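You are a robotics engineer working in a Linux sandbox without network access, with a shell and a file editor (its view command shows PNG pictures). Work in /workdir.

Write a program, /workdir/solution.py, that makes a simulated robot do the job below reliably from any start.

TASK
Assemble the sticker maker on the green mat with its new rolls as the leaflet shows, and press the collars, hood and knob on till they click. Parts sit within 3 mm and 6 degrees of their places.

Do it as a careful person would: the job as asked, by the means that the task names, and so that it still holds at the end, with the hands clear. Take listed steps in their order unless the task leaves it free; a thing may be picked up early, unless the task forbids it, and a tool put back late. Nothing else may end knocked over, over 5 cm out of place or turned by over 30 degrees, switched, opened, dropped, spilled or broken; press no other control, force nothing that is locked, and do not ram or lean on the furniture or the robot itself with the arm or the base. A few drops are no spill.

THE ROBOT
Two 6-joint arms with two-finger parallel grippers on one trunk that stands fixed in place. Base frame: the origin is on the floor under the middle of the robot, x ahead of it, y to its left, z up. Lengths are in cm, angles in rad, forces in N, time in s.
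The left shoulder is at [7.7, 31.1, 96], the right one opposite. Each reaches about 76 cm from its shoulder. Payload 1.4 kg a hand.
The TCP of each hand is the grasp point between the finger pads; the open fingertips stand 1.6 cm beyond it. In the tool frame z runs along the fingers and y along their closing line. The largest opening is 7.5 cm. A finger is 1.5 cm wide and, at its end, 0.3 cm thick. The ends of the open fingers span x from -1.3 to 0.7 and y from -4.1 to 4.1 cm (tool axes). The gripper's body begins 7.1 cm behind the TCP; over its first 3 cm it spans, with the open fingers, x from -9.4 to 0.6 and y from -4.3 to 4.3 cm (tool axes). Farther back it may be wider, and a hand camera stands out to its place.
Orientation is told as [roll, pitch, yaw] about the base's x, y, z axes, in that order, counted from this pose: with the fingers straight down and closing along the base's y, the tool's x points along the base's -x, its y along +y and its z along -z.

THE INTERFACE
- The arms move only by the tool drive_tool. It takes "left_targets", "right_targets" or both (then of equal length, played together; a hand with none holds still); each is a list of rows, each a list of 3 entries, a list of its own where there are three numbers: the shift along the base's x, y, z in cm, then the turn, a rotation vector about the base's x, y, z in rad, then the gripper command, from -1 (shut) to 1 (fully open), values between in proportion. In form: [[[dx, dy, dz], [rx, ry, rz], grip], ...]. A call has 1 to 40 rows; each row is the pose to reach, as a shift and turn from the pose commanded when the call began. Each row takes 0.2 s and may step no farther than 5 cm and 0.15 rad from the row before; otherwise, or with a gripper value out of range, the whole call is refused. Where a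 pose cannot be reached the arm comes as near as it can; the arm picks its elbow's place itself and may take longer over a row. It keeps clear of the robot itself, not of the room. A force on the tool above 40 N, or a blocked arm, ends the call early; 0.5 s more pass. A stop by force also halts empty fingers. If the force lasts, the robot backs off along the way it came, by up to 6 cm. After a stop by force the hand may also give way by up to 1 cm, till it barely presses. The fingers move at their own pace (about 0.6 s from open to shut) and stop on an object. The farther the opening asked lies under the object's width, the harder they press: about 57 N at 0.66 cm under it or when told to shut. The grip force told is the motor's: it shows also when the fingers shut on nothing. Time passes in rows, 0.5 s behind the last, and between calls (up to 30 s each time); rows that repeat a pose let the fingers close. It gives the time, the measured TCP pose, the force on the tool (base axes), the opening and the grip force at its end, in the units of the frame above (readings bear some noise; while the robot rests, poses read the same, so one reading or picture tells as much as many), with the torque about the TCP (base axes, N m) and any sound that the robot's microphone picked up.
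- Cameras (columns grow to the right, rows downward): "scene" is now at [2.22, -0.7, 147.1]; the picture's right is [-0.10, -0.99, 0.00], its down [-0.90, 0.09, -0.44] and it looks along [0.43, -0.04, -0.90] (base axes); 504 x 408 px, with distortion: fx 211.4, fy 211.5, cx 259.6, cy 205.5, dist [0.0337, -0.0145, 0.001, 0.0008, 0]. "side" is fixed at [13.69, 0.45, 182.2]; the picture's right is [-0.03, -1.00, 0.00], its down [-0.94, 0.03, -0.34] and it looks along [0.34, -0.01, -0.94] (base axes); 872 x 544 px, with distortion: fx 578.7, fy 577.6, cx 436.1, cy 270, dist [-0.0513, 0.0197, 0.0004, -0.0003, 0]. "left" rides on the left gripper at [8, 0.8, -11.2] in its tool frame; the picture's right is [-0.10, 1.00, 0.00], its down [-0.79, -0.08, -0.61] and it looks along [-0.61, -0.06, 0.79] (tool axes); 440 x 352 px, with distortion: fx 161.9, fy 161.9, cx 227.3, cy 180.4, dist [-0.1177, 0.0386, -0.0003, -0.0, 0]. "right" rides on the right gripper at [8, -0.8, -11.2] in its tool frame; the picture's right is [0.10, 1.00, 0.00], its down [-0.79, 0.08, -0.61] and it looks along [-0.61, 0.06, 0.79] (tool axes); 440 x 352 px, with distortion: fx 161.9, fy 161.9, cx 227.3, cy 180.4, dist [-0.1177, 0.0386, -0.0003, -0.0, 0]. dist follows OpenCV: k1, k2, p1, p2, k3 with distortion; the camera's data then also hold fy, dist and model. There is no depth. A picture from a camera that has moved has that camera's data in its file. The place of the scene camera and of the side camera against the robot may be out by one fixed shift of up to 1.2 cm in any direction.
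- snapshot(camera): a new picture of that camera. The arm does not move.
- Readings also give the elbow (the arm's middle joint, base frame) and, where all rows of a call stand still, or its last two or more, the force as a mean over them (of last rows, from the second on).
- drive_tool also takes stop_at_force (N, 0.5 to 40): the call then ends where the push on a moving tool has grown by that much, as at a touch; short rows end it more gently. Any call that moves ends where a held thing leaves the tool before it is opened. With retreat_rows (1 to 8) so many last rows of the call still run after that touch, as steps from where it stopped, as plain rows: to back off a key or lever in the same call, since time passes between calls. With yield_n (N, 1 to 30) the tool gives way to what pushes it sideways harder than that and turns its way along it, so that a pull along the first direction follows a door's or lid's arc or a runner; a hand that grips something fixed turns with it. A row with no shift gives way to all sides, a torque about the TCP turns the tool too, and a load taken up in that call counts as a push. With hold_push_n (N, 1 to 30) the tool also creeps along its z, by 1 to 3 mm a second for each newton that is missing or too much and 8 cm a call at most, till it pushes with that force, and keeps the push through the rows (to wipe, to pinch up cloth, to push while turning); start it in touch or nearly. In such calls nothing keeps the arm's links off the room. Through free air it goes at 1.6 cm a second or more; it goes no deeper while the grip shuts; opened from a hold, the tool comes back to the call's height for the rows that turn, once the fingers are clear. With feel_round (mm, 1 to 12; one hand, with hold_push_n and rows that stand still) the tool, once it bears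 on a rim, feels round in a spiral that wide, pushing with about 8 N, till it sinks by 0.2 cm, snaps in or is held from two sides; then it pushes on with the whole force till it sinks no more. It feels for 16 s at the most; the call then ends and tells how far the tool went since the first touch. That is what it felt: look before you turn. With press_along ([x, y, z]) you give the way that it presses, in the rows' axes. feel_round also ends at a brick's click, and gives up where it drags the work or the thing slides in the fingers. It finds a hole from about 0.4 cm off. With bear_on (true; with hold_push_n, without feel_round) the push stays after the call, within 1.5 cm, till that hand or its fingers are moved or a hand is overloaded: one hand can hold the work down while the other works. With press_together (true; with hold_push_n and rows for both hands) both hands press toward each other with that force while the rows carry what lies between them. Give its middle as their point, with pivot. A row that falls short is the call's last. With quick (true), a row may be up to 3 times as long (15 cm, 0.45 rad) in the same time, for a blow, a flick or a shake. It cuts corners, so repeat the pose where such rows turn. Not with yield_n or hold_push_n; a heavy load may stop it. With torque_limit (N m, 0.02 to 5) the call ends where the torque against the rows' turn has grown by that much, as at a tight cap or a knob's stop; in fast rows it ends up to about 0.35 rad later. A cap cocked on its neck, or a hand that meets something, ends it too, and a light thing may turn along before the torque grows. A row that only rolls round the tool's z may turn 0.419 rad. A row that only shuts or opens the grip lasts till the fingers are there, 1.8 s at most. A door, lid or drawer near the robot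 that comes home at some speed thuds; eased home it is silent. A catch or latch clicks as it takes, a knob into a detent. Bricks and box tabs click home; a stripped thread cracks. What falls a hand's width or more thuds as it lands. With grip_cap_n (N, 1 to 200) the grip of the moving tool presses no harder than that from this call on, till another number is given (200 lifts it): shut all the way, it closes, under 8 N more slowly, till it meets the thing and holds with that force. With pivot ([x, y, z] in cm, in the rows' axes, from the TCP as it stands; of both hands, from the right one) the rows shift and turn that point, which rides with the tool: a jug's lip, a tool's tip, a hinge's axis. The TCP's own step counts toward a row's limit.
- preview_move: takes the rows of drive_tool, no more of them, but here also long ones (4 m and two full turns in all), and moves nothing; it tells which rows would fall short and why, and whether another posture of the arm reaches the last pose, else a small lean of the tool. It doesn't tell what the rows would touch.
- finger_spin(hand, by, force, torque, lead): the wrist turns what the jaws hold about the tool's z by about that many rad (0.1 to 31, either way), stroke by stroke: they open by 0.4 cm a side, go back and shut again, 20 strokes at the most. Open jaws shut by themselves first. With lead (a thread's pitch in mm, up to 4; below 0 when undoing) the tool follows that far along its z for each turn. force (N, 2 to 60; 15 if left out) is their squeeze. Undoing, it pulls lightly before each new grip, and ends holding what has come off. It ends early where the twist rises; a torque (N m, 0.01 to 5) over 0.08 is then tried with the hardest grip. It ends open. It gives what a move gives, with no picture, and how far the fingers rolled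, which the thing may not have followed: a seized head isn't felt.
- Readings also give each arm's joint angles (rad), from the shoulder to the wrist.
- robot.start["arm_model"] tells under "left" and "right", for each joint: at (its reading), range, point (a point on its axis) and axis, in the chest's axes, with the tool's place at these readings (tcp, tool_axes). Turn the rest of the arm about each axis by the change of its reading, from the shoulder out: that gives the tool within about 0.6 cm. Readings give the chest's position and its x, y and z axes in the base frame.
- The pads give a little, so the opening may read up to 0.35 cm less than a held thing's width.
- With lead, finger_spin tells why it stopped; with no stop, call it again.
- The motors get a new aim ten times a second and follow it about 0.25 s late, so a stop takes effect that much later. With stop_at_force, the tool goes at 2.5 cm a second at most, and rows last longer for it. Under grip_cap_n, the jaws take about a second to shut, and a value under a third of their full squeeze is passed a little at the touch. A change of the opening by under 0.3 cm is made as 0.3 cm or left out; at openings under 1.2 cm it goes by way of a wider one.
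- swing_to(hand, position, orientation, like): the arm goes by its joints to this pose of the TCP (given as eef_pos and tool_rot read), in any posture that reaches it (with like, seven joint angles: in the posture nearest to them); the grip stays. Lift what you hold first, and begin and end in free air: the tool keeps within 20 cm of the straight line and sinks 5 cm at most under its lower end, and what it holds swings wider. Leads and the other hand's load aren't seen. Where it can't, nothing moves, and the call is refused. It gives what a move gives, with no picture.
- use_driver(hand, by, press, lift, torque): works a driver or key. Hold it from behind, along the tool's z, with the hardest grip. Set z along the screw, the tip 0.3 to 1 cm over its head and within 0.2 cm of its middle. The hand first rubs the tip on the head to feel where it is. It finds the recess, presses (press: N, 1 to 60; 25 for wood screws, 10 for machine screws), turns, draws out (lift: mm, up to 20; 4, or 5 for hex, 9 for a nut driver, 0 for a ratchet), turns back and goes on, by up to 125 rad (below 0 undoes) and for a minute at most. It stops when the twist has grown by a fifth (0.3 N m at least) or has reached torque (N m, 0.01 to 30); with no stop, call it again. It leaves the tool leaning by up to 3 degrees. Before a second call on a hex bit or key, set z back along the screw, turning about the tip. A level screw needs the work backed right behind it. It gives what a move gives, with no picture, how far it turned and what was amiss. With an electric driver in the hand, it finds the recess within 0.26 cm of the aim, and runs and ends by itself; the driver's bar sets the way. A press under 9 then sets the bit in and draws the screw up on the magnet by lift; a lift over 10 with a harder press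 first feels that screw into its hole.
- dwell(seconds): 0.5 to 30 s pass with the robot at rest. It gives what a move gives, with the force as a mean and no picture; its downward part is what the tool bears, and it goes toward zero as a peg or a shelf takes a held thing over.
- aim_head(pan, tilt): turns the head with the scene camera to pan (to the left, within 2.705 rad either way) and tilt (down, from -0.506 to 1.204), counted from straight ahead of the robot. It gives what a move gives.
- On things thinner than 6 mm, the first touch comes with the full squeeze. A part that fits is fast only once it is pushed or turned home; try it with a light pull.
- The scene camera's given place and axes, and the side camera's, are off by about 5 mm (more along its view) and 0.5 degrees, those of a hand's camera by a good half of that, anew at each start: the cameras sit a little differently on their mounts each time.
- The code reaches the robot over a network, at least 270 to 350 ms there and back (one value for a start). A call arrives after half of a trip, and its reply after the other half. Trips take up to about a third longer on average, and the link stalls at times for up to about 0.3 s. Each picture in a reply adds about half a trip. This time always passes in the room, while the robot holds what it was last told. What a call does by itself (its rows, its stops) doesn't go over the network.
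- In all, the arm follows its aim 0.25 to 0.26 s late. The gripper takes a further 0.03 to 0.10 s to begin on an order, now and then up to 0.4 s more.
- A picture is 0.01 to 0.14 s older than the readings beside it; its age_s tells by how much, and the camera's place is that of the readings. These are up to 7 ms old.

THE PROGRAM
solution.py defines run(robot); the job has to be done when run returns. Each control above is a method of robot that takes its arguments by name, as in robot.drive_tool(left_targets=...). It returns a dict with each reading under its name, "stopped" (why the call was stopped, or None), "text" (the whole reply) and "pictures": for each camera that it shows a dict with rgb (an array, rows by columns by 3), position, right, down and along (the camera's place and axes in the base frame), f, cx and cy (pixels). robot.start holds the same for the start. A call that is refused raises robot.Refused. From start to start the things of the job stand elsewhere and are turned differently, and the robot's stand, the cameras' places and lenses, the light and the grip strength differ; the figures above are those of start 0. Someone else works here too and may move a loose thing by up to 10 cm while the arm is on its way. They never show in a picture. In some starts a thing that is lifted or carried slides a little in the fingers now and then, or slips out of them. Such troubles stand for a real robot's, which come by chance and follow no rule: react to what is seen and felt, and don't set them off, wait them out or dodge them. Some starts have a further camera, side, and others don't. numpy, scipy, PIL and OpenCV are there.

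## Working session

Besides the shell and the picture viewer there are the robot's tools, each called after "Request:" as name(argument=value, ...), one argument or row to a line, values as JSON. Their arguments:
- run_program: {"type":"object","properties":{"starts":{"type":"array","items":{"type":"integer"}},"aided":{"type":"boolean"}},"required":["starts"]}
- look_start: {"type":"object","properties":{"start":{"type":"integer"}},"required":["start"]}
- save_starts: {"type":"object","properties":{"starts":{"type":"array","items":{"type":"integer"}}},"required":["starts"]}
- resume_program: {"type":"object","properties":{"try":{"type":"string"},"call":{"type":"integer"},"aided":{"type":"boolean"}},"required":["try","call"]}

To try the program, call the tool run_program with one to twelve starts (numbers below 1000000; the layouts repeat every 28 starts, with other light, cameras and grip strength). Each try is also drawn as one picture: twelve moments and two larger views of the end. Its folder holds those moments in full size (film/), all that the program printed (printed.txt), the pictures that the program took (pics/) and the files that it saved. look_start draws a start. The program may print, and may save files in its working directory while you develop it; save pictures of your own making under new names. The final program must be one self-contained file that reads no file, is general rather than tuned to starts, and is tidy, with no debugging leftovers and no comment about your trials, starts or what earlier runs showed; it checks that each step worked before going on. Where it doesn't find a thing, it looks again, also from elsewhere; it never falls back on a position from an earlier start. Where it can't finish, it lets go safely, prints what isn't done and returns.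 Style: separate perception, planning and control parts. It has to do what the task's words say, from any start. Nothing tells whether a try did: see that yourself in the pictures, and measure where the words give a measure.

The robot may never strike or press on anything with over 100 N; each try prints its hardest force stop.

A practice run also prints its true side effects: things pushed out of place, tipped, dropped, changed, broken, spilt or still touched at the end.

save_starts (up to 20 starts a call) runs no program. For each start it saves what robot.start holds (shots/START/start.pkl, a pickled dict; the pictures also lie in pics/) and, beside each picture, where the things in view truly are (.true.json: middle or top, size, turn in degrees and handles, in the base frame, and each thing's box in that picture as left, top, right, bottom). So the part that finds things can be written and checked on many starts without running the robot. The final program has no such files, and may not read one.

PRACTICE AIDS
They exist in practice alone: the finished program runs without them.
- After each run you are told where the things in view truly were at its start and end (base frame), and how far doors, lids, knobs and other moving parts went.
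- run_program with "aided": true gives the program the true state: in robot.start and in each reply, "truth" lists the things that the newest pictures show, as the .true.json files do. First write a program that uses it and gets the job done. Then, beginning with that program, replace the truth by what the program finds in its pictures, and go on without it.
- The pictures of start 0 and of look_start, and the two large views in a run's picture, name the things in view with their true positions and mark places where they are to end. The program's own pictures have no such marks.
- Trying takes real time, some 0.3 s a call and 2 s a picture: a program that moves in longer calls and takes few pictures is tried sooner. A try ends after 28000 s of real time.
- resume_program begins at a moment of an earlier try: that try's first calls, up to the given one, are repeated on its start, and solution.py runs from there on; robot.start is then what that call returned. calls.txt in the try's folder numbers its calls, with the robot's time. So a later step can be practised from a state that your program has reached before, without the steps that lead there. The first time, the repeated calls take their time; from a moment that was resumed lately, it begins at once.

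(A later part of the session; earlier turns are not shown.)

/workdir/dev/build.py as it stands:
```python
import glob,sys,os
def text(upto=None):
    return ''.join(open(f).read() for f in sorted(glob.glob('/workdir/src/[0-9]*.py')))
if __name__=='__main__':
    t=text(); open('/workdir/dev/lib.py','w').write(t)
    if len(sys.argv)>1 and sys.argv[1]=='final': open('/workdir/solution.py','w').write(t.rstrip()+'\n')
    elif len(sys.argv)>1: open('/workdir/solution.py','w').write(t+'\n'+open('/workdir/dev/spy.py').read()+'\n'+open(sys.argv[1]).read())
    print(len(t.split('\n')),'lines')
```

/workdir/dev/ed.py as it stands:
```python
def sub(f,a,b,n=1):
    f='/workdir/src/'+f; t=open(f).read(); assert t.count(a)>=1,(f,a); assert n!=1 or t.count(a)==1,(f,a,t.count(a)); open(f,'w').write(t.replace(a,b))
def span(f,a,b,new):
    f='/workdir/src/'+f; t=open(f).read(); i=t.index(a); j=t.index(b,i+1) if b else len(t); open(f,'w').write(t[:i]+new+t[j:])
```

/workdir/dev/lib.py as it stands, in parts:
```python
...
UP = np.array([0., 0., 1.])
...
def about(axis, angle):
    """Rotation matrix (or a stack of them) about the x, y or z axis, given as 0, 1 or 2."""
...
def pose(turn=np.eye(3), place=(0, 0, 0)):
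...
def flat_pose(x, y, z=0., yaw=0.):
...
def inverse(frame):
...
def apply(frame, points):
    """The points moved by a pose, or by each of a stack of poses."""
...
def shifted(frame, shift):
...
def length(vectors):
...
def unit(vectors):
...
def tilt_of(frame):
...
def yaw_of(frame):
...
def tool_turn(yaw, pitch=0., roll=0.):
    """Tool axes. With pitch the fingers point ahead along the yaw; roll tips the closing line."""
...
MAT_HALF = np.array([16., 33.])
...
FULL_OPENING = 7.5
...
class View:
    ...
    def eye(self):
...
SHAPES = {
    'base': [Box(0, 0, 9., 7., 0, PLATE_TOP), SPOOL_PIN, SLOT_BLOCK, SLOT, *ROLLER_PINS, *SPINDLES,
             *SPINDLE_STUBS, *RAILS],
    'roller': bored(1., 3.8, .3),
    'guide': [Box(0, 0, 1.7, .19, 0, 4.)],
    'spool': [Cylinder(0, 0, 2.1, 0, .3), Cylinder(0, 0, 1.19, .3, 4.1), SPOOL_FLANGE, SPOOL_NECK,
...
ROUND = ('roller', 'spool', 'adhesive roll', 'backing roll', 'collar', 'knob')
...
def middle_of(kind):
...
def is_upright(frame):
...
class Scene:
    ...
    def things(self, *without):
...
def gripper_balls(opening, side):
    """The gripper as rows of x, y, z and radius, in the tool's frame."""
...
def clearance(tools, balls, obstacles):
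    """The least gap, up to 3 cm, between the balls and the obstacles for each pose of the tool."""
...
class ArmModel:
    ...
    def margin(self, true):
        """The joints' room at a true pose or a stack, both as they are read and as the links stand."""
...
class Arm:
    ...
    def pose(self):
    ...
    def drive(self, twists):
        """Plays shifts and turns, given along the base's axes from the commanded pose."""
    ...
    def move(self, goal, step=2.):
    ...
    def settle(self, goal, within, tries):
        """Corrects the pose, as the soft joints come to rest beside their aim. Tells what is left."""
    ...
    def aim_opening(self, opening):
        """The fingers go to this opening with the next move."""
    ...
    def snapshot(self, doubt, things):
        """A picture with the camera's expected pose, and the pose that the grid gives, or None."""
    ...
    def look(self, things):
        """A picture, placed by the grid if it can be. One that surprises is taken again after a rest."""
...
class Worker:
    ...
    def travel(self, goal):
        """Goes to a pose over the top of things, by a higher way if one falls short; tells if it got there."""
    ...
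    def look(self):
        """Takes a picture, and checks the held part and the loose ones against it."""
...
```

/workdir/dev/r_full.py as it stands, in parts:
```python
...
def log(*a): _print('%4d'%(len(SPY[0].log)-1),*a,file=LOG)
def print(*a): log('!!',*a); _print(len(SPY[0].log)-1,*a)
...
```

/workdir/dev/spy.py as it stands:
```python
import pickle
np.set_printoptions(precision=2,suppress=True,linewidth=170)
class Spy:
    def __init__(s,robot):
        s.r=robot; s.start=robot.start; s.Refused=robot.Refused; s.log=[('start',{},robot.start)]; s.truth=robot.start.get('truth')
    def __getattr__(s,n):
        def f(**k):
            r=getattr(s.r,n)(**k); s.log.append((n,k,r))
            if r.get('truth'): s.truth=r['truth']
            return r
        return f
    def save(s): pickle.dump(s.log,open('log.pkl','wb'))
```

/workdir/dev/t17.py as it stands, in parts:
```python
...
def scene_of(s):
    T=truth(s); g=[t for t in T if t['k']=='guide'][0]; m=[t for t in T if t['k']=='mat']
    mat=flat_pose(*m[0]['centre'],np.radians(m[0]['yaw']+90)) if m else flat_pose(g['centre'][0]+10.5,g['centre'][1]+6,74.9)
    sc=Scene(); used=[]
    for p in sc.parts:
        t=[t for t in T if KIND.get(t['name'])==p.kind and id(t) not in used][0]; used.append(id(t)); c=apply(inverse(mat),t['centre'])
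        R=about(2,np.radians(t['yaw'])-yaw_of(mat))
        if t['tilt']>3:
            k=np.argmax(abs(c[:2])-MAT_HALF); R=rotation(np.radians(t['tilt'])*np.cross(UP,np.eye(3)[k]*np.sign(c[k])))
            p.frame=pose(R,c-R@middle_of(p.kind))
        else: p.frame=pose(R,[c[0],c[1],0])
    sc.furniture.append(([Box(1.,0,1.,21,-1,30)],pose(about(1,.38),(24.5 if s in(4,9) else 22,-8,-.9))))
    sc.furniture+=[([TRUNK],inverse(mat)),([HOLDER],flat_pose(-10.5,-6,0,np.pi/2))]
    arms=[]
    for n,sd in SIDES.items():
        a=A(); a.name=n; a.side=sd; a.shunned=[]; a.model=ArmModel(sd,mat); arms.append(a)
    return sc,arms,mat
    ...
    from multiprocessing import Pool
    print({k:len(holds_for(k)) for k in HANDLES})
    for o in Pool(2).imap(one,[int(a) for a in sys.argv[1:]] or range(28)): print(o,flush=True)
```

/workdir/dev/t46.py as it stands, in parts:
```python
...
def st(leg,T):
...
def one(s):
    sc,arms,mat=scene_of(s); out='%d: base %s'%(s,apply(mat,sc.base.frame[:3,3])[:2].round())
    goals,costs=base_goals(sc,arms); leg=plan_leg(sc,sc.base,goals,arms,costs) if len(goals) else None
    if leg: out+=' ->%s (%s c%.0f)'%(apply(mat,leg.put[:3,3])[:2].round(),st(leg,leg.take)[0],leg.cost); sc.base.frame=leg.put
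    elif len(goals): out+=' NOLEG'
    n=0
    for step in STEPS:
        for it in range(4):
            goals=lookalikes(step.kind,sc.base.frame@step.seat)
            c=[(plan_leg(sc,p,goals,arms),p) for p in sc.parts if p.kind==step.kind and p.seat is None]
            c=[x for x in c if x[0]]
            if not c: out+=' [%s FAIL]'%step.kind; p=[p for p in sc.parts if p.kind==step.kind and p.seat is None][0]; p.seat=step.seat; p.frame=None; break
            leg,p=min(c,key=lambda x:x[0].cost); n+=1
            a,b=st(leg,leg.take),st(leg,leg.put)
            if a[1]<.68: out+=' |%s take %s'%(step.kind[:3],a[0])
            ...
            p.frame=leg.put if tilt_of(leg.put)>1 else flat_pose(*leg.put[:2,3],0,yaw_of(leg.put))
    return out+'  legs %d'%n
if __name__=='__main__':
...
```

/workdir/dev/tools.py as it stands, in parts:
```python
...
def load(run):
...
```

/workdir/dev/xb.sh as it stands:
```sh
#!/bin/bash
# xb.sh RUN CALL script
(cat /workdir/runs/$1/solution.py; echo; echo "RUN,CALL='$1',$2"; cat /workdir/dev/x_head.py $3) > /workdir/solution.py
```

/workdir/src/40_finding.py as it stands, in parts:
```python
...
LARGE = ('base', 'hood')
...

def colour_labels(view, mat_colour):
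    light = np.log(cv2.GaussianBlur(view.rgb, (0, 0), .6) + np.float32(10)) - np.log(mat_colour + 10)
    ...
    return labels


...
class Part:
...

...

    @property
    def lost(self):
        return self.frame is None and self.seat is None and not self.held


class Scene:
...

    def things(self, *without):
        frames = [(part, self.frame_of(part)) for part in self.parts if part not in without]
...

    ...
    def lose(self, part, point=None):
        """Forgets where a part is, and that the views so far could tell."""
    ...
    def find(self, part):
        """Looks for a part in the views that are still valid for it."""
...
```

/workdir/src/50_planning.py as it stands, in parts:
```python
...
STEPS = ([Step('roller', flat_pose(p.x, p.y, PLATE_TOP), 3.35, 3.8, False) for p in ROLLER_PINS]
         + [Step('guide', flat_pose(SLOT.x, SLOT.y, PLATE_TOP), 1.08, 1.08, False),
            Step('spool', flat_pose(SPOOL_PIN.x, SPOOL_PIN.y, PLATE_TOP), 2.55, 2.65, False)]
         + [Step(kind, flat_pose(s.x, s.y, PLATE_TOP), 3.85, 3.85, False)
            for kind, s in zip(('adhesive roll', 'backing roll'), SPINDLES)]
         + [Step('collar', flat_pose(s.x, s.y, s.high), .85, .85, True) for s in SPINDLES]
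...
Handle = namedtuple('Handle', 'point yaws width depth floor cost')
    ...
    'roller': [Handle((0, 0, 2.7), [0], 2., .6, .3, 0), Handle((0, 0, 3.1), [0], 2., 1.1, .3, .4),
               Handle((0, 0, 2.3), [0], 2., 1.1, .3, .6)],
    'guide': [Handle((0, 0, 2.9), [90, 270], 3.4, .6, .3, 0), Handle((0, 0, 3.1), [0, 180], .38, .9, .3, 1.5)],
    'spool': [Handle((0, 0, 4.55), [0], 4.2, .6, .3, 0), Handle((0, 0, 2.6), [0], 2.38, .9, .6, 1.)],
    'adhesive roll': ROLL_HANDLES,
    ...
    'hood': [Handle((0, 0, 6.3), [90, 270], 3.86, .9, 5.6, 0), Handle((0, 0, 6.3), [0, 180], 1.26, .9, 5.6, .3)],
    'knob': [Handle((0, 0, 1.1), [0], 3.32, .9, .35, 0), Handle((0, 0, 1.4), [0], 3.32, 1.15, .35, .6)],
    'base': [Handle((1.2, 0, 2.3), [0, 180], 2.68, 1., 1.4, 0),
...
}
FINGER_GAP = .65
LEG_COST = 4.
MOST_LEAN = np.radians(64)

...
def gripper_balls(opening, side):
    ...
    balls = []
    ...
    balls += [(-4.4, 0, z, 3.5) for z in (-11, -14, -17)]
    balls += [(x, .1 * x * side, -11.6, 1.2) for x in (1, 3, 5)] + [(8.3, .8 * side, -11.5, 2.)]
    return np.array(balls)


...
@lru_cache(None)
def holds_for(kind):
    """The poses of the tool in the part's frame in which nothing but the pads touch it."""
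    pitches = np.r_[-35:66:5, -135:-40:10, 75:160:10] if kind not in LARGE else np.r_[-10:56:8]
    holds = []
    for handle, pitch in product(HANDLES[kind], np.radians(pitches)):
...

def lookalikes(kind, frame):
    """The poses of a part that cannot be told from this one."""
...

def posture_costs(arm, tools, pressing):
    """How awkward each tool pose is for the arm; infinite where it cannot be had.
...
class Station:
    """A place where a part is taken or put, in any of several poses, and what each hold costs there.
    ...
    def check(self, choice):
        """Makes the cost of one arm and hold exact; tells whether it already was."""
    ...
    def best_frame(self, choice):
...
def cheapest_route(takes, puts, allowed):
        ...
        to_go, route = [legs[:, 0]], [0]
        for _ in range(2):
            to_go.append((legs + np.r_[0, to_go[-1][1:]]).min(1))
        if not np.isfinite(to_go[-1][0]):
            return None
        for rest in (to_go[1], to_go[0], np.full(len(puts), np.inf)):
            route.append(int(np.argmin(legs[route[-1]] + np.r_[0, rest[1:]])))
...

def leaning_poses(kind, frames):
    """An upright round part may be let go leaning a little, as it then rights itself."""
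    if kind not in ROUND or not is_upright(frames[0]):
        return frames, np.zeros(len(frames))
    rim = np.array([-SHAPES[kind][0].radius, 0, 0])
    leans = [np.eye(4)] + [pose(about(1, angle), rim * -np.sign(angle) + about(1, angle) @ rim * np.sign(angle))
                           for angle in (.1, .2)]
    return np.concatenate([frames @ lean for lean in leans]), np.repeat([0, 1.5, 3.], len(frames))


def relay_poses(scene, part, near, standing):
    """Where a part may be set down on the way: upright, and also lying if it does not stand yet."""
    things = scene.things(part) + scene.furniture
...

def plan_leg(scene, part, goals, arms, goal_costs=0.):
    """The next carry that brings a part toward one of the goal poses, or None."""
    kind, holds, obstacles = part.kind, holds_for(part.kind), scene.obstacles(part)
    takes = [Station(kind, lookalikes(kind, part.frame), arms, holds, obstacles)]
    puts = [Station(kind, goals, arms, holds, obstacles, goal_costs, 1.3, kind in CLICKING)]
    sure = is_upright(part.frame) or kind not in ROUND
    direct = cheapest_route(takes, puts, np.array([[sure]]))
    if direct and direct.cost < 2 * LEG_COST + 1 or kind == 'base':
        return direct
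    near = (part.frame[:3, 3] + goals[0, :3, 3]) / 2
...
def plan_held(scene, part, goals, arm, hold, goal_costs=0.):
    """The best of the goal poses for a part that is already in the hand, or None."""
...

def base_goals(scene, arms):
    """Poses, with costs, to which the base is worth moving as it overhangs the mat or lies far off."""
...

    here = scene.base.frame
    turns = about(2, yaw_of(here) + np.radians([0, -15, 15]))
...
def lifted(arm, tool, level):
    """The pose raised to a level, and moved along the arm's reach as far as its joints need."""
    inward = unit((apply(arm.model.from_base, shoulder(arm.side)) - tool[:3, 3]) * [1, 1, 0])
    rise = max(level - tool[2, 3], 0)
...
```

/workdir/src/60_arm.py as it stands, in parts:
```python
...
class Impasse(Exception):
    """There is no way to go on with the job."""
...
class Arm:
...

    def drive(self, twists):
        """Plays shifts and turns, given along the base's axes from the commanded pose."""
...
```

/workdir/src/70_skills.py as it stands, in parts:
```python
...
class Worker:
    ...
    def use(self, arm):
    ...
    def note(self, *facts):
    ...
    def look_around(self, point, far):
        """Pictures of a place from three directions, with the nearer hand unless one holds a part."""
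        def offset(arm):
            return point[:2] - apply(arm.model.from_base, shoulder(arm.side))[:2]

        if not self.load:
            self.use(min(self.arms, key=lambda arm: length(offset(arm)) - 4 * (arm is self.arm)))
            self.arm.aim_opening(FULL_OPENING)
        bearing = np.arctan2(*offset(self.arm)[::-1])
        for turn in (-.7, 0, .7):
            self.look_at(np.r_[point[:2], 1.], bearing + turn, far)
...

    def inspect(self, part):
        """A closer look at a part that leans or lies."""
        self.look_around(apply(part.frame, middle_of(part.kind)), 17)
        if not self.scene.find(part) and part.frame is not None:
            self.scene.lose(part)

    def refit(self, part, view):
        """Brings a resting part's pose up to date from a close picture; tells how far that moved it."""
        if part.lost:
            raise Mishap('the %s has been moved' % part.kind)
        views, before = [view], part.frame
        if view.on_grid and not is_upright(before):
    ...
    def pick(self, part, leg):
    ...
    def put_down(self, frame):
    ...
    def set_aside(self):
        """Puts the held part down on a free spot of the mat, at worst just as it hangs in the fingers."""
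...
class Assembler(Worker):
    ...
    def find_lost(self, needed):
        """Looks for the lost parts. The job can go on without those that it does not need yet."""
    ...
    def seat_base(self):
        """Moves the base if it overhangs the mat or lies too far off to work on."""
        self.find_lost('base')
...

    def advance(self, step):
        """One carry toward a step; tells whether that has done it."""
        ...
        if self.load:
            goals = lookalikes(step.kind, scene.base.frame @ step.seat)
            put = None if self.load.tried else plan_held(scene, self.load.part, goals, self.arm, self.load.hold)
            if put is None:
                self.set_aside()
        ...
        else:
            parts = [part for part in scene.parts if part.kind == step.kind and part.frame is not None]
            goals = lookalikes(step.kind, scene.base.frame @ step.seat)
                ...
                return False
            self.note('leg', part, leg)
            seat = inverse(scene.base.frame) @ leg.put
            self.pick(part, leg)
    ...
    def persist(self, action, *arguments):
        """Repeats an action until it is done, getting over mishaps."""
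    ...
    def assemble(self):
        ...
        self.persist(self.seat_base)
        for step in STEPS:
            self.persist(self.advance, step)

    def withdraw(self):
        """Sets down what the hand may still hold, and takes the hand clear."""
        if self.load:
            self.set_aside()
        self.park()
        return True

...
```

```bash
cd /workdir/dev; cat > x9.py <<'EOF'
def experiment(w):
    arm=w.arm; sc=w.scene; arm.aim_opening(4.6)
    balls=gripper_balls(4.6,arm.side)
    for pitch in (62,72):
        best=None
        for x in range(4,20,2):
            for y in range(-30,31,2):
                for yaw in (-.3,0,.3):
                    T=pose(tool_turn(yaw,np.radians(pitch)),(x,y,3.))
                    cam=apply(T,balls[-1,:3])
                    if arm.model.margin(T)<.15 or cam[0]<-13 or abs(cam[1])>29: continue
                    c=clearance(T,balls,sc.things()+sc.furniture)
                    if best is None or c>best[0]: best=c,T
        T=best[1]; print(pitch,'clear',best[0],T[:3,3])
        z0=3.-(apply(T,balls[-1,:3])[2]-2.)
        T=shifted(T,(z0-3.)*UP)
        w.travel(shifted(T,6*UP)); v=w.look(); print(v.on_grid)
        arm.settle(shifted(T,2*UP),.15,2); v=w.look(); print(v.on_grid)
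        arm.settle(shifted(T,.6*UP),.15,2)
        for k in range(11):
            arm.drive([np.array([0,0,-.15,0,0,0]),np.array([0,0,-.3,0,0,0])]+[np.array([0,0,-.3,0,0,0])]*2)
            r=SPY[0].log[-1][2]; P=arm.pose
            print('  cam z %.2f tcp z %.2f pitch %.1f'%(apply(P,arm.mount[:3,3])[2],P[2,3],np.degrees(np.arcsin(-P[2,0]))),r[arm.name+'_wrist_force'])
            if r[arm.name+'_wrist_force'][2]>16: break
        SPY[0].snapshot(camera='scene')
        arm.move(shifted(arm.pose,10*UP))
EOF
./xb.sh 024_start0 32 x9.py
```

```text
(no output)
```

Request:
resume_program(
  try="024_start0",
  call=32,
  aided=true,
)

```text
start 0: the program ran to its end; ended at 155 s after 39 calls; force stops 0; side effects: none; picture: runs/038_start0/film.png
truly, at the start (base frame, cm): sticker maker base middle [62.2, -4.1, 77.8], turned -16.0 degrees; adhesive roll middle [55.5, 19.4, 76.8], turned -180.0 degrees; pinch roller middle [39.9, -4.6, 76.8], turned -124.0 degrees; backing paper roll middle [47.7, 11.1, 76.8], turned -178.0 degrees; pinch roller middle [68.1, 18.9, 76.8], turned 40.0 degrees; take-up spool middle [47.0, 27.4, 78.2], turned -85.0 degrees; exit guide middle [44.5, -8.0, 76.9], turned -90.0 degrees; retaining collar middle [38.3, 25.3, 75.0], turned -49.0 degrees; retaining collar middle [39.5, 14.7, 75.4], turned 162.0 degrees; clear hood middle [61.0, -24.2, 78.5], turned -90.0 degrees; winding knob middle [41.4, -18.8, 75.8], turned -122.0 degrees
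truly, at the end (base frame, cm): sticker maker base middle [62.2, -4.1, 77.8], turned -16.0 degrees; adhesive roll middle [55.5, 19.4, 76.8], turned -180.0 degrees; pinch roller middle [39.9, -4.6, 76.8], turned -124.0 degrees; backing paper roll middle [47.7, 11.1, 76.8], turned -178.0 degrees; pinch roller middle [68.1, 18.9, 76.8], turned 40.0 degrees; take-up spool middle [47.0, 27.4, 78.2], turned -85.0 degrees; exit guide middle [44.5, -8.0, 76.9], turned -90.0 degrees; retaining collar middle [38.3, 25.3, 75.0], turned -49.0 degrees; retaining collar middle [39.5, 14.7, 75.4], turned 162.0 degrees; clear hood middle [61.0, -24.2, 78.5], turned -90.0 degrees; winding knob middle [41.4, -18.8, 75.8], turned -122.0 degrees; green project board middle [55.0, -2.0, 74.9], turned -90.0 degrees; sticker maker leaflet middle [91.9, -1.5, 87.3], turned -84.0 degrees
32 62 clear 1.8757932484381614 [ 8. 12.  3.]
34 True
37 True
40   cam z 2.64 tcp z 4.31 pitch 62.0 [-1.7, -0.8, 0.3]
41   cam z 2.36 tcp z 3.99 pitch 61.9 [-0.6, -0.3, 0.1]
42   cam z 2.10 tcp z 3.74 pitch 61.9 [0.8, -0.4, 0.8]
43   cam z 1.76 tcp z 3.33 pitch 61.6 [-1.8, -0.2, -0.2]
44   cam z 1.68 tcp z 3.28 pitch 61.8 [-1.7, -1.8, 0.6]
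45   cam z 1.66 tcp z 3.32 pitch 62.0 [-1.9, -1.1, 1.8]
46   cam z 1.68 tcp z 3.34 pitch 62.0 [-2.0, -0.8, 2.6]
47   cam z 1.68 tcp z 3.34 pitch 62.0 [-1.7, -1.3, 3.7]
48   cam z 1.61 tcp z 3.30 pitch 62.1 [-2.9, -2.7, 5.3]
49   cam z 1.57 tcp z 3.25 pitch 62.1 [-2.7, -2.4, 6.1]
50   cam z 1.60 tcp z 3.26 pitch 62.0 [-4.1, -2.9, 6.1]
52 72 clear 2.1404811387624694 [ 8. 12.  3.]
54 True
57 True
59   cam z 2.83 tcp z 6.80 pitch 71.8 [0.0, -0.5, 0.7]
60   cam z 2.61 tcp z 6.60 pitch 71.9 [-0.8, -0.1, 0.6]
61   cam z 2.22 tcp z 6.16 pitch 71.7 [-0.3, -0.4, 0.7]
62   cam z 2.07 tcp z 6.05 pitch 71.8 [-1.1, -0.6, 1.5]
63   cam z 2.07 tcp z 6.13 pitch 72.2 [0.5, -1.0, 0.1]
64   cam z 2.09 tcp z 6.21 pitch 72.5 [-1.0, 0.0, 1.5]
65   cam z 2.06 tcp z 6.22 pitch 72.6 [-2.0, -1.8, 4.2]
66   cam z 2.01 tcp z 6.20 pitch 72.7 [-3.3, -2.5, 4.4]
67   cam z 2.00 tcp z 6.19 pitch 72.7 [-3.9, -2.2, 6.2]
68   cam z 2.01 tcp z 6.22 pitch 72.8 [-4.2, -2.9, 7.1]
69   cam z 1.96 tcp z 6.22 pitch 73.0 [-3.8, -3.1, 6.5]
```

```bash
cd /workdir/runs/038_start0; ls pics film | head -50
```

```text
film:
00_0s.png
01_18s.png
02_33s.png
03_44s.png
04_56s.png
05_71s.png
06_96s.png
07_108s.png
08_121s.png
09_131s.png
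10_146s.png
11_155s.png

pics:
043_right.json
043_right.png
047_right.json
047_right.png
050_right.json
050_right.png
068_scene.json
068_scene.png
071_right.json
071_right.png
075_right.json
075_right.png
090_scene.json
090_scene.png
```

```bash
cd /workdir; python -c "
from PIL import Image
a=Image.open('runs/038_start0/pics/068_scene.png'); b=Image.open('start0/pics/000_side.png'); print(a.size,b.size)
o=Image.new('RGB',(1300,600)); o.paste(a.crop((160,130,400,340)).resize((686,600),Image.LANCZOS),(0,0)); o.paste(b.crop((0,250,250,500)).resize((600,600),Image.LANCZOS),(700,0)); o.save('tmp/a.png')"
```

```text
(504, 408) (872, 544)
```

View /workdir/tmp/a.png

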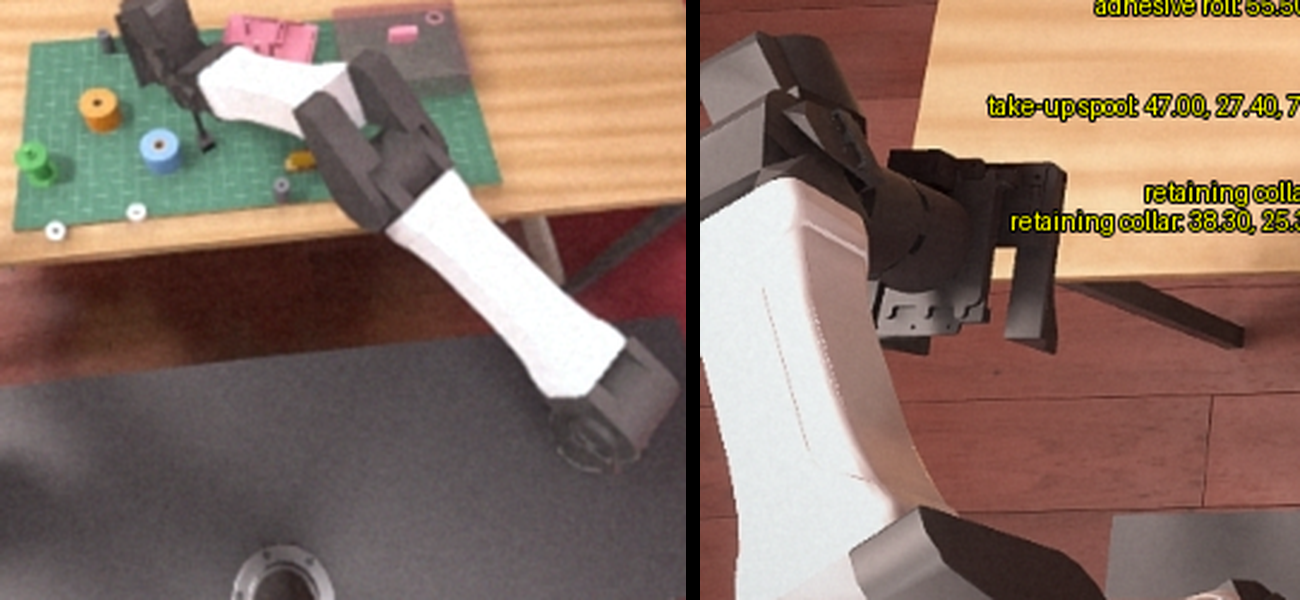

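```bash
cd /workdir/dev; cp -r ../src ../tmp/src_pre39; cat > /tmp/e.py <<'EOF'
from ed import *
P='50_planning.py'
sub(P,"""    balls += [(x, .1 * x * side, -11.6, 1.2) for x in (1, 3, 5)] + [(8.3, .8 * side, -11.5, 2.)]
""","""    balls += [(x, .1 * x * side, -11.6, 1.2) for x in (1, 3, 5, 7)] + [(8.8, .8 * side, -12.2, 1.4)]
    balls += [(x, .8 * side + y, z, .65) for x, z in CAMERA_CORNERS for y in (-1.1, 1.1)]
""")
sub(P,"""FINGER_GAP = .65
""","""CAMERA_CORNERS = ((7.65, -12.05), (8.9, -11.05), (8.7, -13.45), (10., -12.45))
FINGER_GAP = .65
""")
sub(P,"""               Handle((0, 0, 2.3), [0], 2., 1.1, .3, .6)],""","""               Handle((0, 0, 2.3), [0], 2., 1.1, .3, .6), Handle((0, 0, 1.1), [0], 2., 1.1, .3, 1.)],""")
sub(P,"""Handle((0, 0, 2.6), [0], 2.38, .9, .6, 1.)],""","""Handle((0, 0, 2.6), [0], 2.38, .9, .6, 1.),
              Handle((0, 0, .15), [0], 4.2, .7, -1., 3.)],""")
span(P,"def leaning_poses","def relay_poses",'''def leaning_poses(kind, frames):
    """An upright round part may be let go leaning, by up to half of what would topple it."""
    if kind not in ROUND or not is_upright(frames[0]):
        return frames, np.zeros(len(frames))
    rim = np.array([SHAPES[kind][0].radius, 0, 0])
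    angles = np.array([0, .1, .2, .35, .5, .6])
    angles = angles[angles < .52 * np.arctan2(rim[0], middle_of(kind)[2])]
    leans = pose(about(1, angles), rim - about(1, angles) @ rim)
    return (frames @ leans[:, None]).reshape(-1, 4, 4), np.repeat(1.5 * np.arange(len(angles)), len(frames))


''')
EOF
python /tmp/e.py; python build.py r_full.py; python t56.py | grep -v "^   left\|^   right"; time python t46.py 4 9 18 26
```

```text
2126 lines
4 spool mat [50. -7.] mid [71.  -7.9 76.1] axis [1. 0. 0.] local [21.  -0.9  1.2]
   reachable holds 1 free 0
9 knob mat [54.7  6.3] mid [71.6  3.6 75.5] axis [0.37 0.   0.93] local [16.98 -2.11  0.6 ]
   reachable holds 4 free 0
18 collar mat [50.  3.] mid [66.4 24.1 75.1] axis [0.69 0.   0.72] local [16.4 21.1  0.2]
   ok left w 2.36 partpitch 75 y  -0 p 31 c1.0 slant 0.00
   ok left w 2.36 partpitch 85 y -15 p 41 c1.9 slant -0.24
   reachable holds 4 free 2
26 roller mat [44.9 -3.6] mid [62.2 21.1 75. ] axis [1. 0. 0.] local [18.15 24.08  0.1 ]
   reachable holds 12 free 0
4: base [54. -7.] [spool FAIL]  legs 11
9: base [58.  6.] ->[55.  2.] (p30 e1.13 c7) [knob FAIL]  legs 9
18: base [54.  3.] |spo take p35 e0.64 [collar FAIL] |hoo put p38 e0.68 L6  legs 11
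26: base [48. -4.] [roller FAIL]  legs 10Traceback (most recent call last):
  File "/tmp/e.py", line 1, in <module>
    from ed import *
ModuleNotFoundError: No module named 'ed'

real	0m13.278s
user	0m22.865s
sys	0m0.327s
```

```bash
cd /workdir/dev; PYTHONPATH=. python /tmp/e.py; python build.py r_full.py; python t56.py | grep -v "^   left\|^   right"; time python t46.py 4 9 18 26
```

```text
2130 lines
4 spool mat [50. -7.] mid [71.  -7.9 76.1] axis [1. 0. 0.] local [21.  -0.9  1.2]
   ok right w 4.2 partpitch 125 y   0 p 33 c6.1 slant 0.34
   reachable holds 4 free 1
9 knob mat [54.7  6.3] mid [71.6  3.6 75.5] axis [0.37 0.   0.93] local [16.98 -2.11  0.6 ]
   reachable holds 4 free 0
18 collar mat [50.  3.] mid [66.4 24.1 75.1] axis [0.69 0.   0.72] local [16.4 21.1  0.2]
   ok left w 2.36 partpitch 75 y  -0 p 31 c1.0 slant 0.00
   ok left w 2.36 partpitch 85 y   7 p 41 c1.5 slant 0.12
   reachable holds 4 free 2
26 roller mat [44.9 -3.6] mid [62.2 21.1 75. ] axis [1. 0. 0.] local [18.15 24.08  0.1 ]
   ok left w 2.0 partpitch 115 y  -0 p 25 c1.3 slant 0.00
   ok left w 2.0 partpitch 125 y  -0 p 35 c1.3 slant 0.00
   ok left w 2.0 partpitch 135 y  -0 p 45 c1.5 slant 0.00
   reachable holds 17 free 3
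4: base [54. -7.] [spool FAIL]  legs 11
9: base [58.  6.] ->[55.  2.] (p30 e1.13 c7) [knob FAIL]  legs 9
18: base [54.  3.] |spo take p35 e0.64 |hoo put p38 e0.68 L6  legs 13
26: base [48. -4.]  legs 13
real	0m27.404s
user	0m47.149s
sys	0m0.387s
```

```bash
cd /workdir/dev; cat > /tmp/e.py <<'EOF'
from ed import *
P='50_planning.py'
sub(P,"Handle((0, 0, .15), [0], 4.2, .7, -1., 3.)","Handle((0, 0, .15), [0], 4.2, 1., -1., 3.)")
sub(P,"LEG_COST = 4.\n","LEG_COST, MOST_LEGS = 4., 5\n")
sub(P,"""        for _ in range(2):
            to_go""","""        for _ in range(MOST_LEGS - 1):
            to_go""")
sub(P,"for rest in (to_go[1], to_go[0], np.full(len(puts), np.inf)):","for rest in to_go[-2::-1] + [np.full(len(puts), np.inf)]:")
EOF
PYTHONPATH=. python /tmp/e.py; python build.py r_full.py; python t56.py | grep -v "^   left\|^   right" | head -4; time python t17.py 4 26 18 | grep -i "^[0-9]\|spool\|relay\|FAIL"; python t57.py | head -40
```

```text
2130 lines
4 spool mat [50. -7.] mid [71.  -7.9 76.1] axis [1. 0. 0.] local [21.  -0.9  1.2]
   ok right w 4.2 partpitch 125 y   0 p 33 c4.6 slant 0.34
   reachable holds 4 free 1
9 knob mat [54.7  6.3] mid [71.6  3.6 75.5] axis [0.37 0.   0.93] local [16.98 -2.11  0.6 ]
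{'roller': 160, 'guide': 160, 'spool': 85, 'adhesive roll': 40, 'backing roll': 40, 'collar': 40, 'hood': 36, 'knob': 80, 'base': 365}
4:
  roller          left c14.7 w2.0 take y 180 p-25 [-17.2   4.3] put y -10 p 59 [-10.   4.] relay t6
  guide          right c4.8 w3.4 take y  -0 p 10 [-10.5  -6. ] put y  -0 p 10 [ 1.9 -5.6]  [spool FAIL]
  adhesive roll   left c11.8 w5.0 take y -10 p 34 [16.88 29.6 ] put y  10 p 50 [-6. 18.] relay t0
26:
  roller          left c19.2 w2.0 take y  -0 p 25 [16.25 24.08] put y -90 p 25 [-2.  17.9] relay t90
  roller         right c11.9 w2.0 take y  90 p 45 [-2.  17.9] put y 150 p-45 [-10.   8.] relay t0
  spool          right c4.4 w4.2 take y  45 p 15 [-15.55  -1.26] put y  -0 p 15 [ 6.9  -5.52] 
  backing roll    left c10.1 w5.0 take y  -0 p 26 [16.14 18.53] put y -10 p 45 [10. 28.] relay t0
18:
  spool           left c14.9 w4.2 take y -90 p 33 [ 7.1  35.35] put y  90 p-55 [-4. 26.] relay t0
  spool           left c5.5 w4.2 take y  -0 p 35 [-4. 26.] put y -30 p 35 [ 6.9 -5.5] 
  collar          left c15.9 w2.4 take y  -0 p 31 [16.07 21.1 ] put y  20 p 55 [ 2.07 16.02] relay t20
  knob            left c11.2 w3.3 take y  -0 p 14 [-16.16   6.7 ] put y -80 p-15 [-12.   4.] relay t0
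base [58.2  6.1 74.9] -90.0
46 1.1 1.15 m-0.08 g0.6 cam2.3 base-0.1 sl-0.05 | m-0.08 g0.4 cam2.3 base0.2 sl-0.10
46 1.4 1.15 m-0.09 g0.8 cam2.6 base-0.1 sl-0.05 | m-0.08 g0.7 cam2.5 base0.3 sl-0.10
46 1.55 1.3 m-0.08 g1.0 cam2.8 base-0.0 sl-0.05 | m-0.08 g0.9 cam2.8 base0.2 sl-0.10
46 1.2 1.3 m-0.08 g0.7 cam2.5 base-0.0 sl-0.05 | m-0.07 g0.6 cam2.5 base0.1 sl-0.10
46 0.9 1.3 m-0.08 g0.4 cam2.2 base0.0 sl-0.05 | m-0.07 g0.3 cam2.2 base0.0 sl-0.10
48 1.1 1.15 m-0.05 g0.5 cam1.7 base-0.0 sl-0.05 | m-0.05 g0.5 cam1.7 base0.1 sl-0.10
48 1.4 1.15 m-0.06 g0.8 cam2.0 base-0.0 sl-0.05 | m-0.05 g0.7 cam2.0 base0.2 sl-0.10
48 1.55 1.3 m-0.06 g1.0 cam2.2 base-0.0 sl-0.05 | m-0.05 g0.9 cam2.2 base0.2 sl-0.10
48 1.2 1.3 m-0.05 g0.7 cam1.9 base0.0 sl-0.05 | m-0.05 g0.6 cam1.9 base0.1 sl-0.10
48 0.9 1.3 m-0.05 g0.4 cam1.6 base0.1 sl-0.05 | m-0.04 g0.3 cam1.6 base-0.0 sl-0.10
50 1.1 1.15 m-0.03 g0.5 cam1.1 base0.0 sl-0.05 | m-0.02 g0.5 cam1.1 base0.0 sl-0.10
50 1.4 1.15 m-0.03 g0.8 cam1.4 base-0.0 sl-0.05 | m-0.03 g0.7 cam1.4 base0.2 sl-0.10
50 1.55 1.3 m-0.03 g1.0 cam1.6 base0.0 sl-0.05 | m-0.02 g0.9 cam1.6 base0.1 sl-0.10
50 1.2 1.3 m-0.03 g0.7 cam1.3 base0.1 sl-0.05 | m-0.02 g0.6 cam1.3 base0.0 sl-0.10
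50 0.9 1.3 m-0.02 g0.4 cam1.0 base-0.0 sl-0.05 | m-0.02 g0.3 cam1.0 base-0.1 sl-0.10
52 1.1 1.15 m-0.01 g0.5 cam0.5 base-0.5 sl-0.05 | m-0.00 g0.5 cam0.5 base-0.5 sl-0.11
52 1.4 1.15 m-0.01 g0.8 cam0.8 base-0.2 sl-0.05 | m-0.00 g0.8 cam0.8 base-0.2 sl-0.11
52 1.55 1.3 m-0.01 g1.0 cam1.1 base0.0 sl-0.05 | m-0.00 g0.9 cam1.0 base0.0 sl-0.11
52 1.2 1.3 m-0.00 g0.7 cam0.7 base-0.3 sl-0.05 | m0.03 g0.6 cam0.7 base-0.3 sl-0.11
52 0.9 1.3 m-0.00 g0.4 cam0.5 base-0.5 sl-0.05 | m0.05 g0.3 cam0.4 base-0.6 sl-0.11
54 1.1 1.15 m0.08 g0.0 cam-0.0 base-1.0 sl-0.05 | m0.09 g-0.0 cam-0.1 base-1.1 sl-0.11
54 1.4 1.15 m0.07 g0.3 cam0.2 base-0.8 sl-0.05 | m0.08 g0.2 cam0.2 base-0.8 sl-0.11
54 1.55 1.3 m0.07 g0.5 cam0.5 base-0.5 sl-0.05 | m0.09 g0.5 cam0.4 base-0.6 sl-0.11
54 1.2 1.3 m0.08 g0.2 cam0.1 base-0.9 sl-0.05 | m0.10 g0.1 cam0.1 base-0.9 sl-0.11
54 0.9 1.3 m0.09 g-0.1 cam-0.1 base-1.1 sl-0.05 | m0.11 g-0.1 cam-0.2 base-1.1 sl-0.11
56 1.1 1.15 m0.12 g-0.5 cam-0.6 base-1.5 sl-0.06 | m0.13 g-0.6 cam-0.7 base-1.5 sl-0.11
56 1.4 1.15 m0.11 g-0.2 cam-0.4 base-1.2 sl-0.06 | m0.12 g-0.3 cam-0.4 base-1.2 sl-0.11
56 1.55 1.3 m0.12 g-0.0 cam-0.1 base-1.1 sl-0.06 | m0.13 g-0.1 cam-0.2 base-1.1 sl-0.11
56 1.2 1.3 m0.12 g-0.3 cam-0.5 base-1.3 sl-0.06 | m0.14 g-0.4 cam-0.5 base-1.3 sl-0.11
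56 0.9 1.3 m0.13 g-0.6 cam-0.7 base-1.6 sl-0.06 | m0.14 g-0.7 cam-0.8 base-1.6 sl-0.11
real	0m20.641s
user	0m37.455s
sys	0m0.289s
```

```bash
cd /workdir/dev; cat > /tmp/e.py <<'EOF'
from ed import *
P='50_planning.py'
sub(P,"""Handle((0, 0, 1.4), [0], 3.32, 1.15, .35, .6)],""","""Handle((0, 0, 1.4), [0], 3.32, 1.15, .35, .6),
             Handle((0, 0, 1.45), [0], 3.32, 1.35, .35, 2.)],""")
span(P,"def holds_for(kind):","    holds = []",'''def holds_for(kind, finely):
    """The poses of the tool in the part's frame in which nothing but the pads touch it."""
    pitches = np.r_[-135:160:2] if finely else np.r_[-35:66:5, -135:-40:10, 75:160:10]
    if kind in LARGE:
        pitches = np.r_[-10:56:8]
''')
sub(P,'''def plan_leg(scene, part, goals, arms, goal_costs=0.):
    """The next carry that brings a part toward one of the goal poses, or None."""
    kind, holds, obstacles = part.kind, holds_for(part.kind), scene.obstacles(part)
''','''def plan_leg(scene, part, goals, arms, goal_costs=0.):
    """The next carry that brings a part toward one of the goal poses, or None."""
    legs = (plan_with(holds_for(part.kind, finely), scene, part, goals, arms, goal_costs) for finely in (False, True))
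    return next(filter(None, legs), None)


def plan_with(holds, scene, part, goals, arms, goal_costs):
    kind, obstacles = part.kind, scene.obstacles(part)
''')
span(P,"def base_goals","    here = scene.base.frame",'''def reach_to(points, arms):
    """How far the points lie out from the nearer shoulder."""
    return np.min([length(points[..., :2] - arm.shoulder[:2]) for arm in arms], 0)


def ways_to_take(scene, part, arms):
    """The easiest poses of the tool, each with its balls, in which a part could be taken but for the base."""
    holds, ways = holds_for(part.kind, True), []
    station = Station(part.kind, lookalikes(part.kind, part.frame), arms, holds, scene.obstacles(part, scene.base))
    for choice in sorted(np.ndindex(station.costs.shape), key=station.costs.__getitem__):
        if len(ways) < 30 and np.isfinite(station.costs[choice]):
            station.check(choice)
            arm, hold = arms[choice[0]], holds[choice[1]]
            if np.isfinite(station.costs[choice]):
                ways.append((station.best_frame(choice) @ hold.frame, gripper_balls(hold.width + 2 * FINGER_GAP, arm.side)))
    return ways


def base_goals(scene, arms):
    """Poses, with costs, to which the base is worth moving.

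    It is, if it overhangs the mat, lies far off, or bars the low way to a part beyond it.
    """
    pins = np.array([step.seat[:3, 3] for step in STEPS])
    far_parts = [part for part in scene.parts[1:] if part.frame is not None and reach_to(part.frame[:3, 3], arms) > 60]
    approaches = [ways_to_take(scene, part, arms) for part in far_parts]

    def strain(frames):
        points = apply(frames, pins)[..., :2]
        overhang = (abs(points) - MAT_HALF + 1.5).max((-1, -2))
        barred = sum(np.max([clearance(inverse(frames) @ tool, balls, [(SHAPES['base'], np.eye(4))])
                             for tool, balls in ways], 0) < .6 for ways in approaches if ways)
        return .4 * np.maximum(reach_to(points, arms).max(-1) - 57, 0) + 8 * (overhang > 0) + 8 * barred

''')
sub(P,"unit((apply(arm.model.from_base, shoulder(arm.side)) - tool[:3, 3]) * [1, 1, 0])","unit((arm.shoulder - tool[:3, 3]) * [1, 1, 0])")
sub('60_arm.py','''    def drive(self, twists):''','''    @property
    def shoulder(self):
        return apply(self.model.from_base, shoulder(self.side))

    def drive(self, twists):''')
S='70_skills.py'
sub(S,'''        def offset(arm):
            return point[:2] - apply(arm.model.from_base, shoulder(arm.side))[:2]

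        if not self.load:
            self.use(min(self.arms, key=lambda arm: length(offset(arm)) - 4 * (arm is self.arm)))
            self.arm.aim_opening(FULL_OPENING)
        bearing = np.arctan2(*offset(self.arm)[::-1])
''','''        if not self.load:
            self.use(min(self.arms, key=lambda arm: reach_to(point, [arm]) - 4 * (arm is self.arm)))
            self.arm.aim_opening(FULL_OPENING)
        bearing = np.arctan2(*(point - self.arm.shoulder)[1::-1])
''')
span(S,"    def inspect(self, part):","    def refit(",'''    def inspect(self, part):
        """A closer look at a part that leans or lies, if it has not had one there; tells whether it took it."""
        if is_upright(part.frame) or part.inspected == part.valid_from:
            return False
        part.inspected = part.valid_from
        self.look_around(apply(part.frame, middle_of(part.kind)), 17)
        if not self.scene.find(part) and part.frame is not None:
            self.scene.lose(part)
        return True

''')
sub(S,'''    def advance(self, step):''','''    def stand_up(self, step):
        """Brings a round part that leans or lies one carry nearer to standing; tells whether none is left.

        The way to a far part is open only while the base is bare.
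        """
        self.find_lost('base')
        if self.load:
            self.set_aside()
            return False
        for part in self.scene.loose(step.kind):
            if part.kind in ROUND and not is_upright(part.frame):
                if self.inspect(part):
                    return False
                leg = plan_leg(self.scene, part, self.scene.goals(step), self.arms)
                if leg:
                    self.note('leg', part, leg)
                    self.pick(part, leg)
                    self.put_down(leg.put)
                    return False
        return True

    def advance(self, step):''')
span(S,"            goals = lookalikes(step.kind, scene.base.frame @ step.seat)\n            put = None","            if put is None:",
'''            put = None if self.load.tried else plan_held(scene, self.load.part, scene.goals(step), self.arm, self.load.hold)
''')
span(S,"            parts = [part for part in scene.parts if part.kind == step.kind and part.frame is not None]","            self.note('leg', part, leg)\n            seat =",
'''            if any(self.inspect(part) for part in scene.loose(step.kind)):
                return False
            legs = [(plan_leg(scene, part, scene.goals(step), self.arms), part) for part in scene.loose(step.kind)]
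            if not any(leg for leg, _ in legs):
                raise Impasse('there is no way to take the %s to its place' % step.kind)
            leg, part = min([pair for pair in legs if pair[0]], key=lambda pair: pair[0].cost)
''')
sub(S,'''        for step in STEPS:
            self.persist(self.advance, step)''','''        for action, step in product((self.stand_up, self.advance), STEPS):
            self.persist(action, step)''')
sub('40_finding.py','''    def things(self, *without):''','''    def loose(self, kind):
        return [part for part in self.parts if part.kind == kind and part.frame is not None]

    def goals(self, step):
        return lookalikes(step.kind, self.base.frame @ step.seat)

    def things(self, *without):''')
# lookalikes belongs with the shapes of the parts
t=open('/workdir/src/'+P).read(); i=t.index('def lookalikes'); j=t.index('def posture_costs'); look=t[i:j]
span(P,'def lookalikes','def posture_costs','')
sub('40_finding.py','def colour_labels(',look+'def colour_labels(')
EOF
PYTHONPATH=. python /tmp/e.py; python build.py r_full.py
sed -i "s/a.model=ArmModel(sd,mat);/a.model=ArmModel(sd,mat); a.shoulder=apply(inverse(mat),shoulder(sd));/; s/holds_for(k))/holds_for(k,False))/" t17.py
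python - <<'EOF'
t=open('t46.py').read()
t=t.replace("""    n=0
""","""    n=0
    for step in STEPS:
        for it in range(6):
            c=[(plan_leg(sc,p,sc.goals(step),arms),p) for p in sc.loose(step.kind) if p.kind in ROUND and not is_upright(p.frame)]
            c=[x for x in c if x[0]]
            if not c: break
            leg,p=c[0]; n+=1; a,b=st(leg,leg.take),st(leg,leg.put); out+=' <%s %s %s t%.0f>'%(step.kind[:3],a[0],b[0],np.degrees(tilt_of(leg.put)))
            p.frame=leg.put if tilt_of(leg.put)>1 else flat_pose(*leg.put[:2,3],0,yaw_of(leg.put))
""").replace("sc,arms,mat=scene_of(s);","sc,arms,mat=scene_of(s); t0=time.time();").replace("return out+'  legs %d'%n","return out+'  legs %d %.0fs'%(n,time.time()-t0)")
open('t46.py','w').write(t)
EOF
time python t46.py
```

```text
2188 lines
0: base [62. -4.] ->[57. -6.] (p38 e0.93 c10) <col p17 e2.25 p15 e1.07 t0> |hoo put p46 e0.81 L8 |kno put p40 e0.75 L11  legs 12 17s
1: base [44.  3.] <bac p17 e0.81 p35 e2.28 t0> <kno p8 e2.31 p20 e1.47 t0>  legs 12 14s
2: base [43. -5.] <adh p18 e0.85 p35 e2.06 t0>  legs 11 4s
3: base [54.  6.] ->[49.  9.] (p14 e0.80 c5) <col p23 e0.88 p54 e2.03 t6>  legs 11 10s
4: base [54. -7.] <rol p25 e2.05 p59 e2.15 t6> <spo p40 e0.53 p35 e1.76 t90> <spo p30 e1.07 p60 e2.16 t0> <adh p34 e0.73 p50 e1.86 t0>  legs 14 11s
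5: base [49.  0.] ->[43.  2.] (p22 e1.13 c5) <rol p25 e1.14 p25 e1.89 t90> <rol p35 e1.13 p55 e2.17 t0> <rol p35 e1.22 p55 e2.28 t0>  legs 13 14s
6: base [57.  7.] ->[52.  6.] (p22 e0.99 c6) <adh p36 e0.92 p55 e1.91 t0> |hoo put p38 e0.95 L8  legs 11 2s
7: base [48. -1.]  legs 10 2s
8: base [55.  4.] ->[49.  7.] (p30 e0.86 c6) |hoo put p30 e1.04 L8  legs 10 3s
9: base [58.  6.] ->[63. 20.] (p30 e1.13 c10) <kno p53 e0.42 p55 e1.49 t20> |col put p35 e0.75 L9 |hoo put p38 e1.25 L11 |kno put p40 e0.75 L10  legs 12 10s
10: base [58. -8.] ->[54. -8.] (p22 e0.88 c6)  legs 11 12s
11: base [44.  5.]  legs 10 5s
12: base [44. -2.] <kno p4 e2.21 p25 e1.63 t0>  legs 11 10s
13: base [54. -2.] <adh p13 e1.76 p5 e1.68 t0> <kno p10 e2.43 p15 e1.19 t0> |col put p30 e0.76 L8  legs 13 13s
14: base [ 47. -14.]  legs 10 2s
15: base [49.  3.] <rol p35 e0.84 p35 e1.08 t90> <rol p45 e2.04 p45 e1.64 t0> <adh p26 e0.94 p45 e1.94 t0> <bac p37 e0.76 p55 e2.17 t0> <col p11 e2.36 p20 e1.83 t0>  legs 15 16s
16: base [ 48. -12.] <bac p35 e0.89 p50 e2.17 t0>  legs 11 2s
17: base [43.  0.] <rol p5 e1.76 p5 e2.10 t90> <rol p55 e2.16 p35 e1.84 t0> <spo p26 e0.92 p25 e2.46 t90> <spo p35 e1.48 p55 e2.26 t0> <col p9 e0.82 p55 e1.99 t0>  legs 15 29s
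18: base [54.  3.] <spo p35 e0.64 p55 e1.50 t0> <col p31 e0.75 p55 e1.65 t20> <kno p14 e2.09 p15 e1.20 t0> |hoo put p38 e0.68 L6  legs 13 15s
19: base [62. -4.] ->[52.  1.] (p38 e0.85 c7) <adh p20 e0.86 p30 e2.02 t0>  legs 11 3s
20: base [46. -1.] <col p22 e1.67 p54 e2.19 t11>  legs 11 14s
21: base [55.  5.] ->[50.  5.] (p22 e0.77 c5)  legs 10 3s
22: base [ 54. -13.]  legs 10 7s
23: base [53. -2.] <col p11 e2.30 p20 e1.38 t0>  legs 11 6s
24: base [49.  7.] <bac p10 e1.39 p5 e1.66 t0>  legs 11 4s
25: base [66. -3.] ->[55. -3.] (p30 e0.75 c10) <rol p35 e0.68 p55 e1.86 t0> |hoo put p30 e1.08 L8  legs 12 5s
26: base [48. -4.] <rol p25 e1.02 p25 e1.86 t90> <rol p45 e1.44 p45 e1.23 t0> <bac p26 e0.90 p45 e2.20 t0>  legs 13 11s
27: base [52.  4.] ->[46.  1.] (p22 e1.01 c5) <adh p13 e0.81 p30 e1.94 t0> <kno p4 e2.42 p20 e1.60 t0>  legs 12 9s
real	2m7.962s
user	4m12.015s
sys	0m0.839s
```

```bash
cd /workdir/dev; cat > /tmp/e.py <<'EOF'
from ed import *
S='70_skills.py'
sub(S,'''        for action, step in product((self.stand_up, self.advance), STEPS):
            self.persist(action, step)''','''        for step in STEPS:
            self.persist(self.stand_up, step)
        self.persist(self.seat_base)
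        for step in STEPS:
            self.persist(self.advance, step)''')
sub(S,'''"""Moves the base if it overhangs the mat or lies too far off to work on."""''','''"""Moves the bare base if it is badly placed."""''')
EOF
PYTHONPATH=. python /tmp/e.py; python build.py r_full.py
```

```text
2191 lines
```

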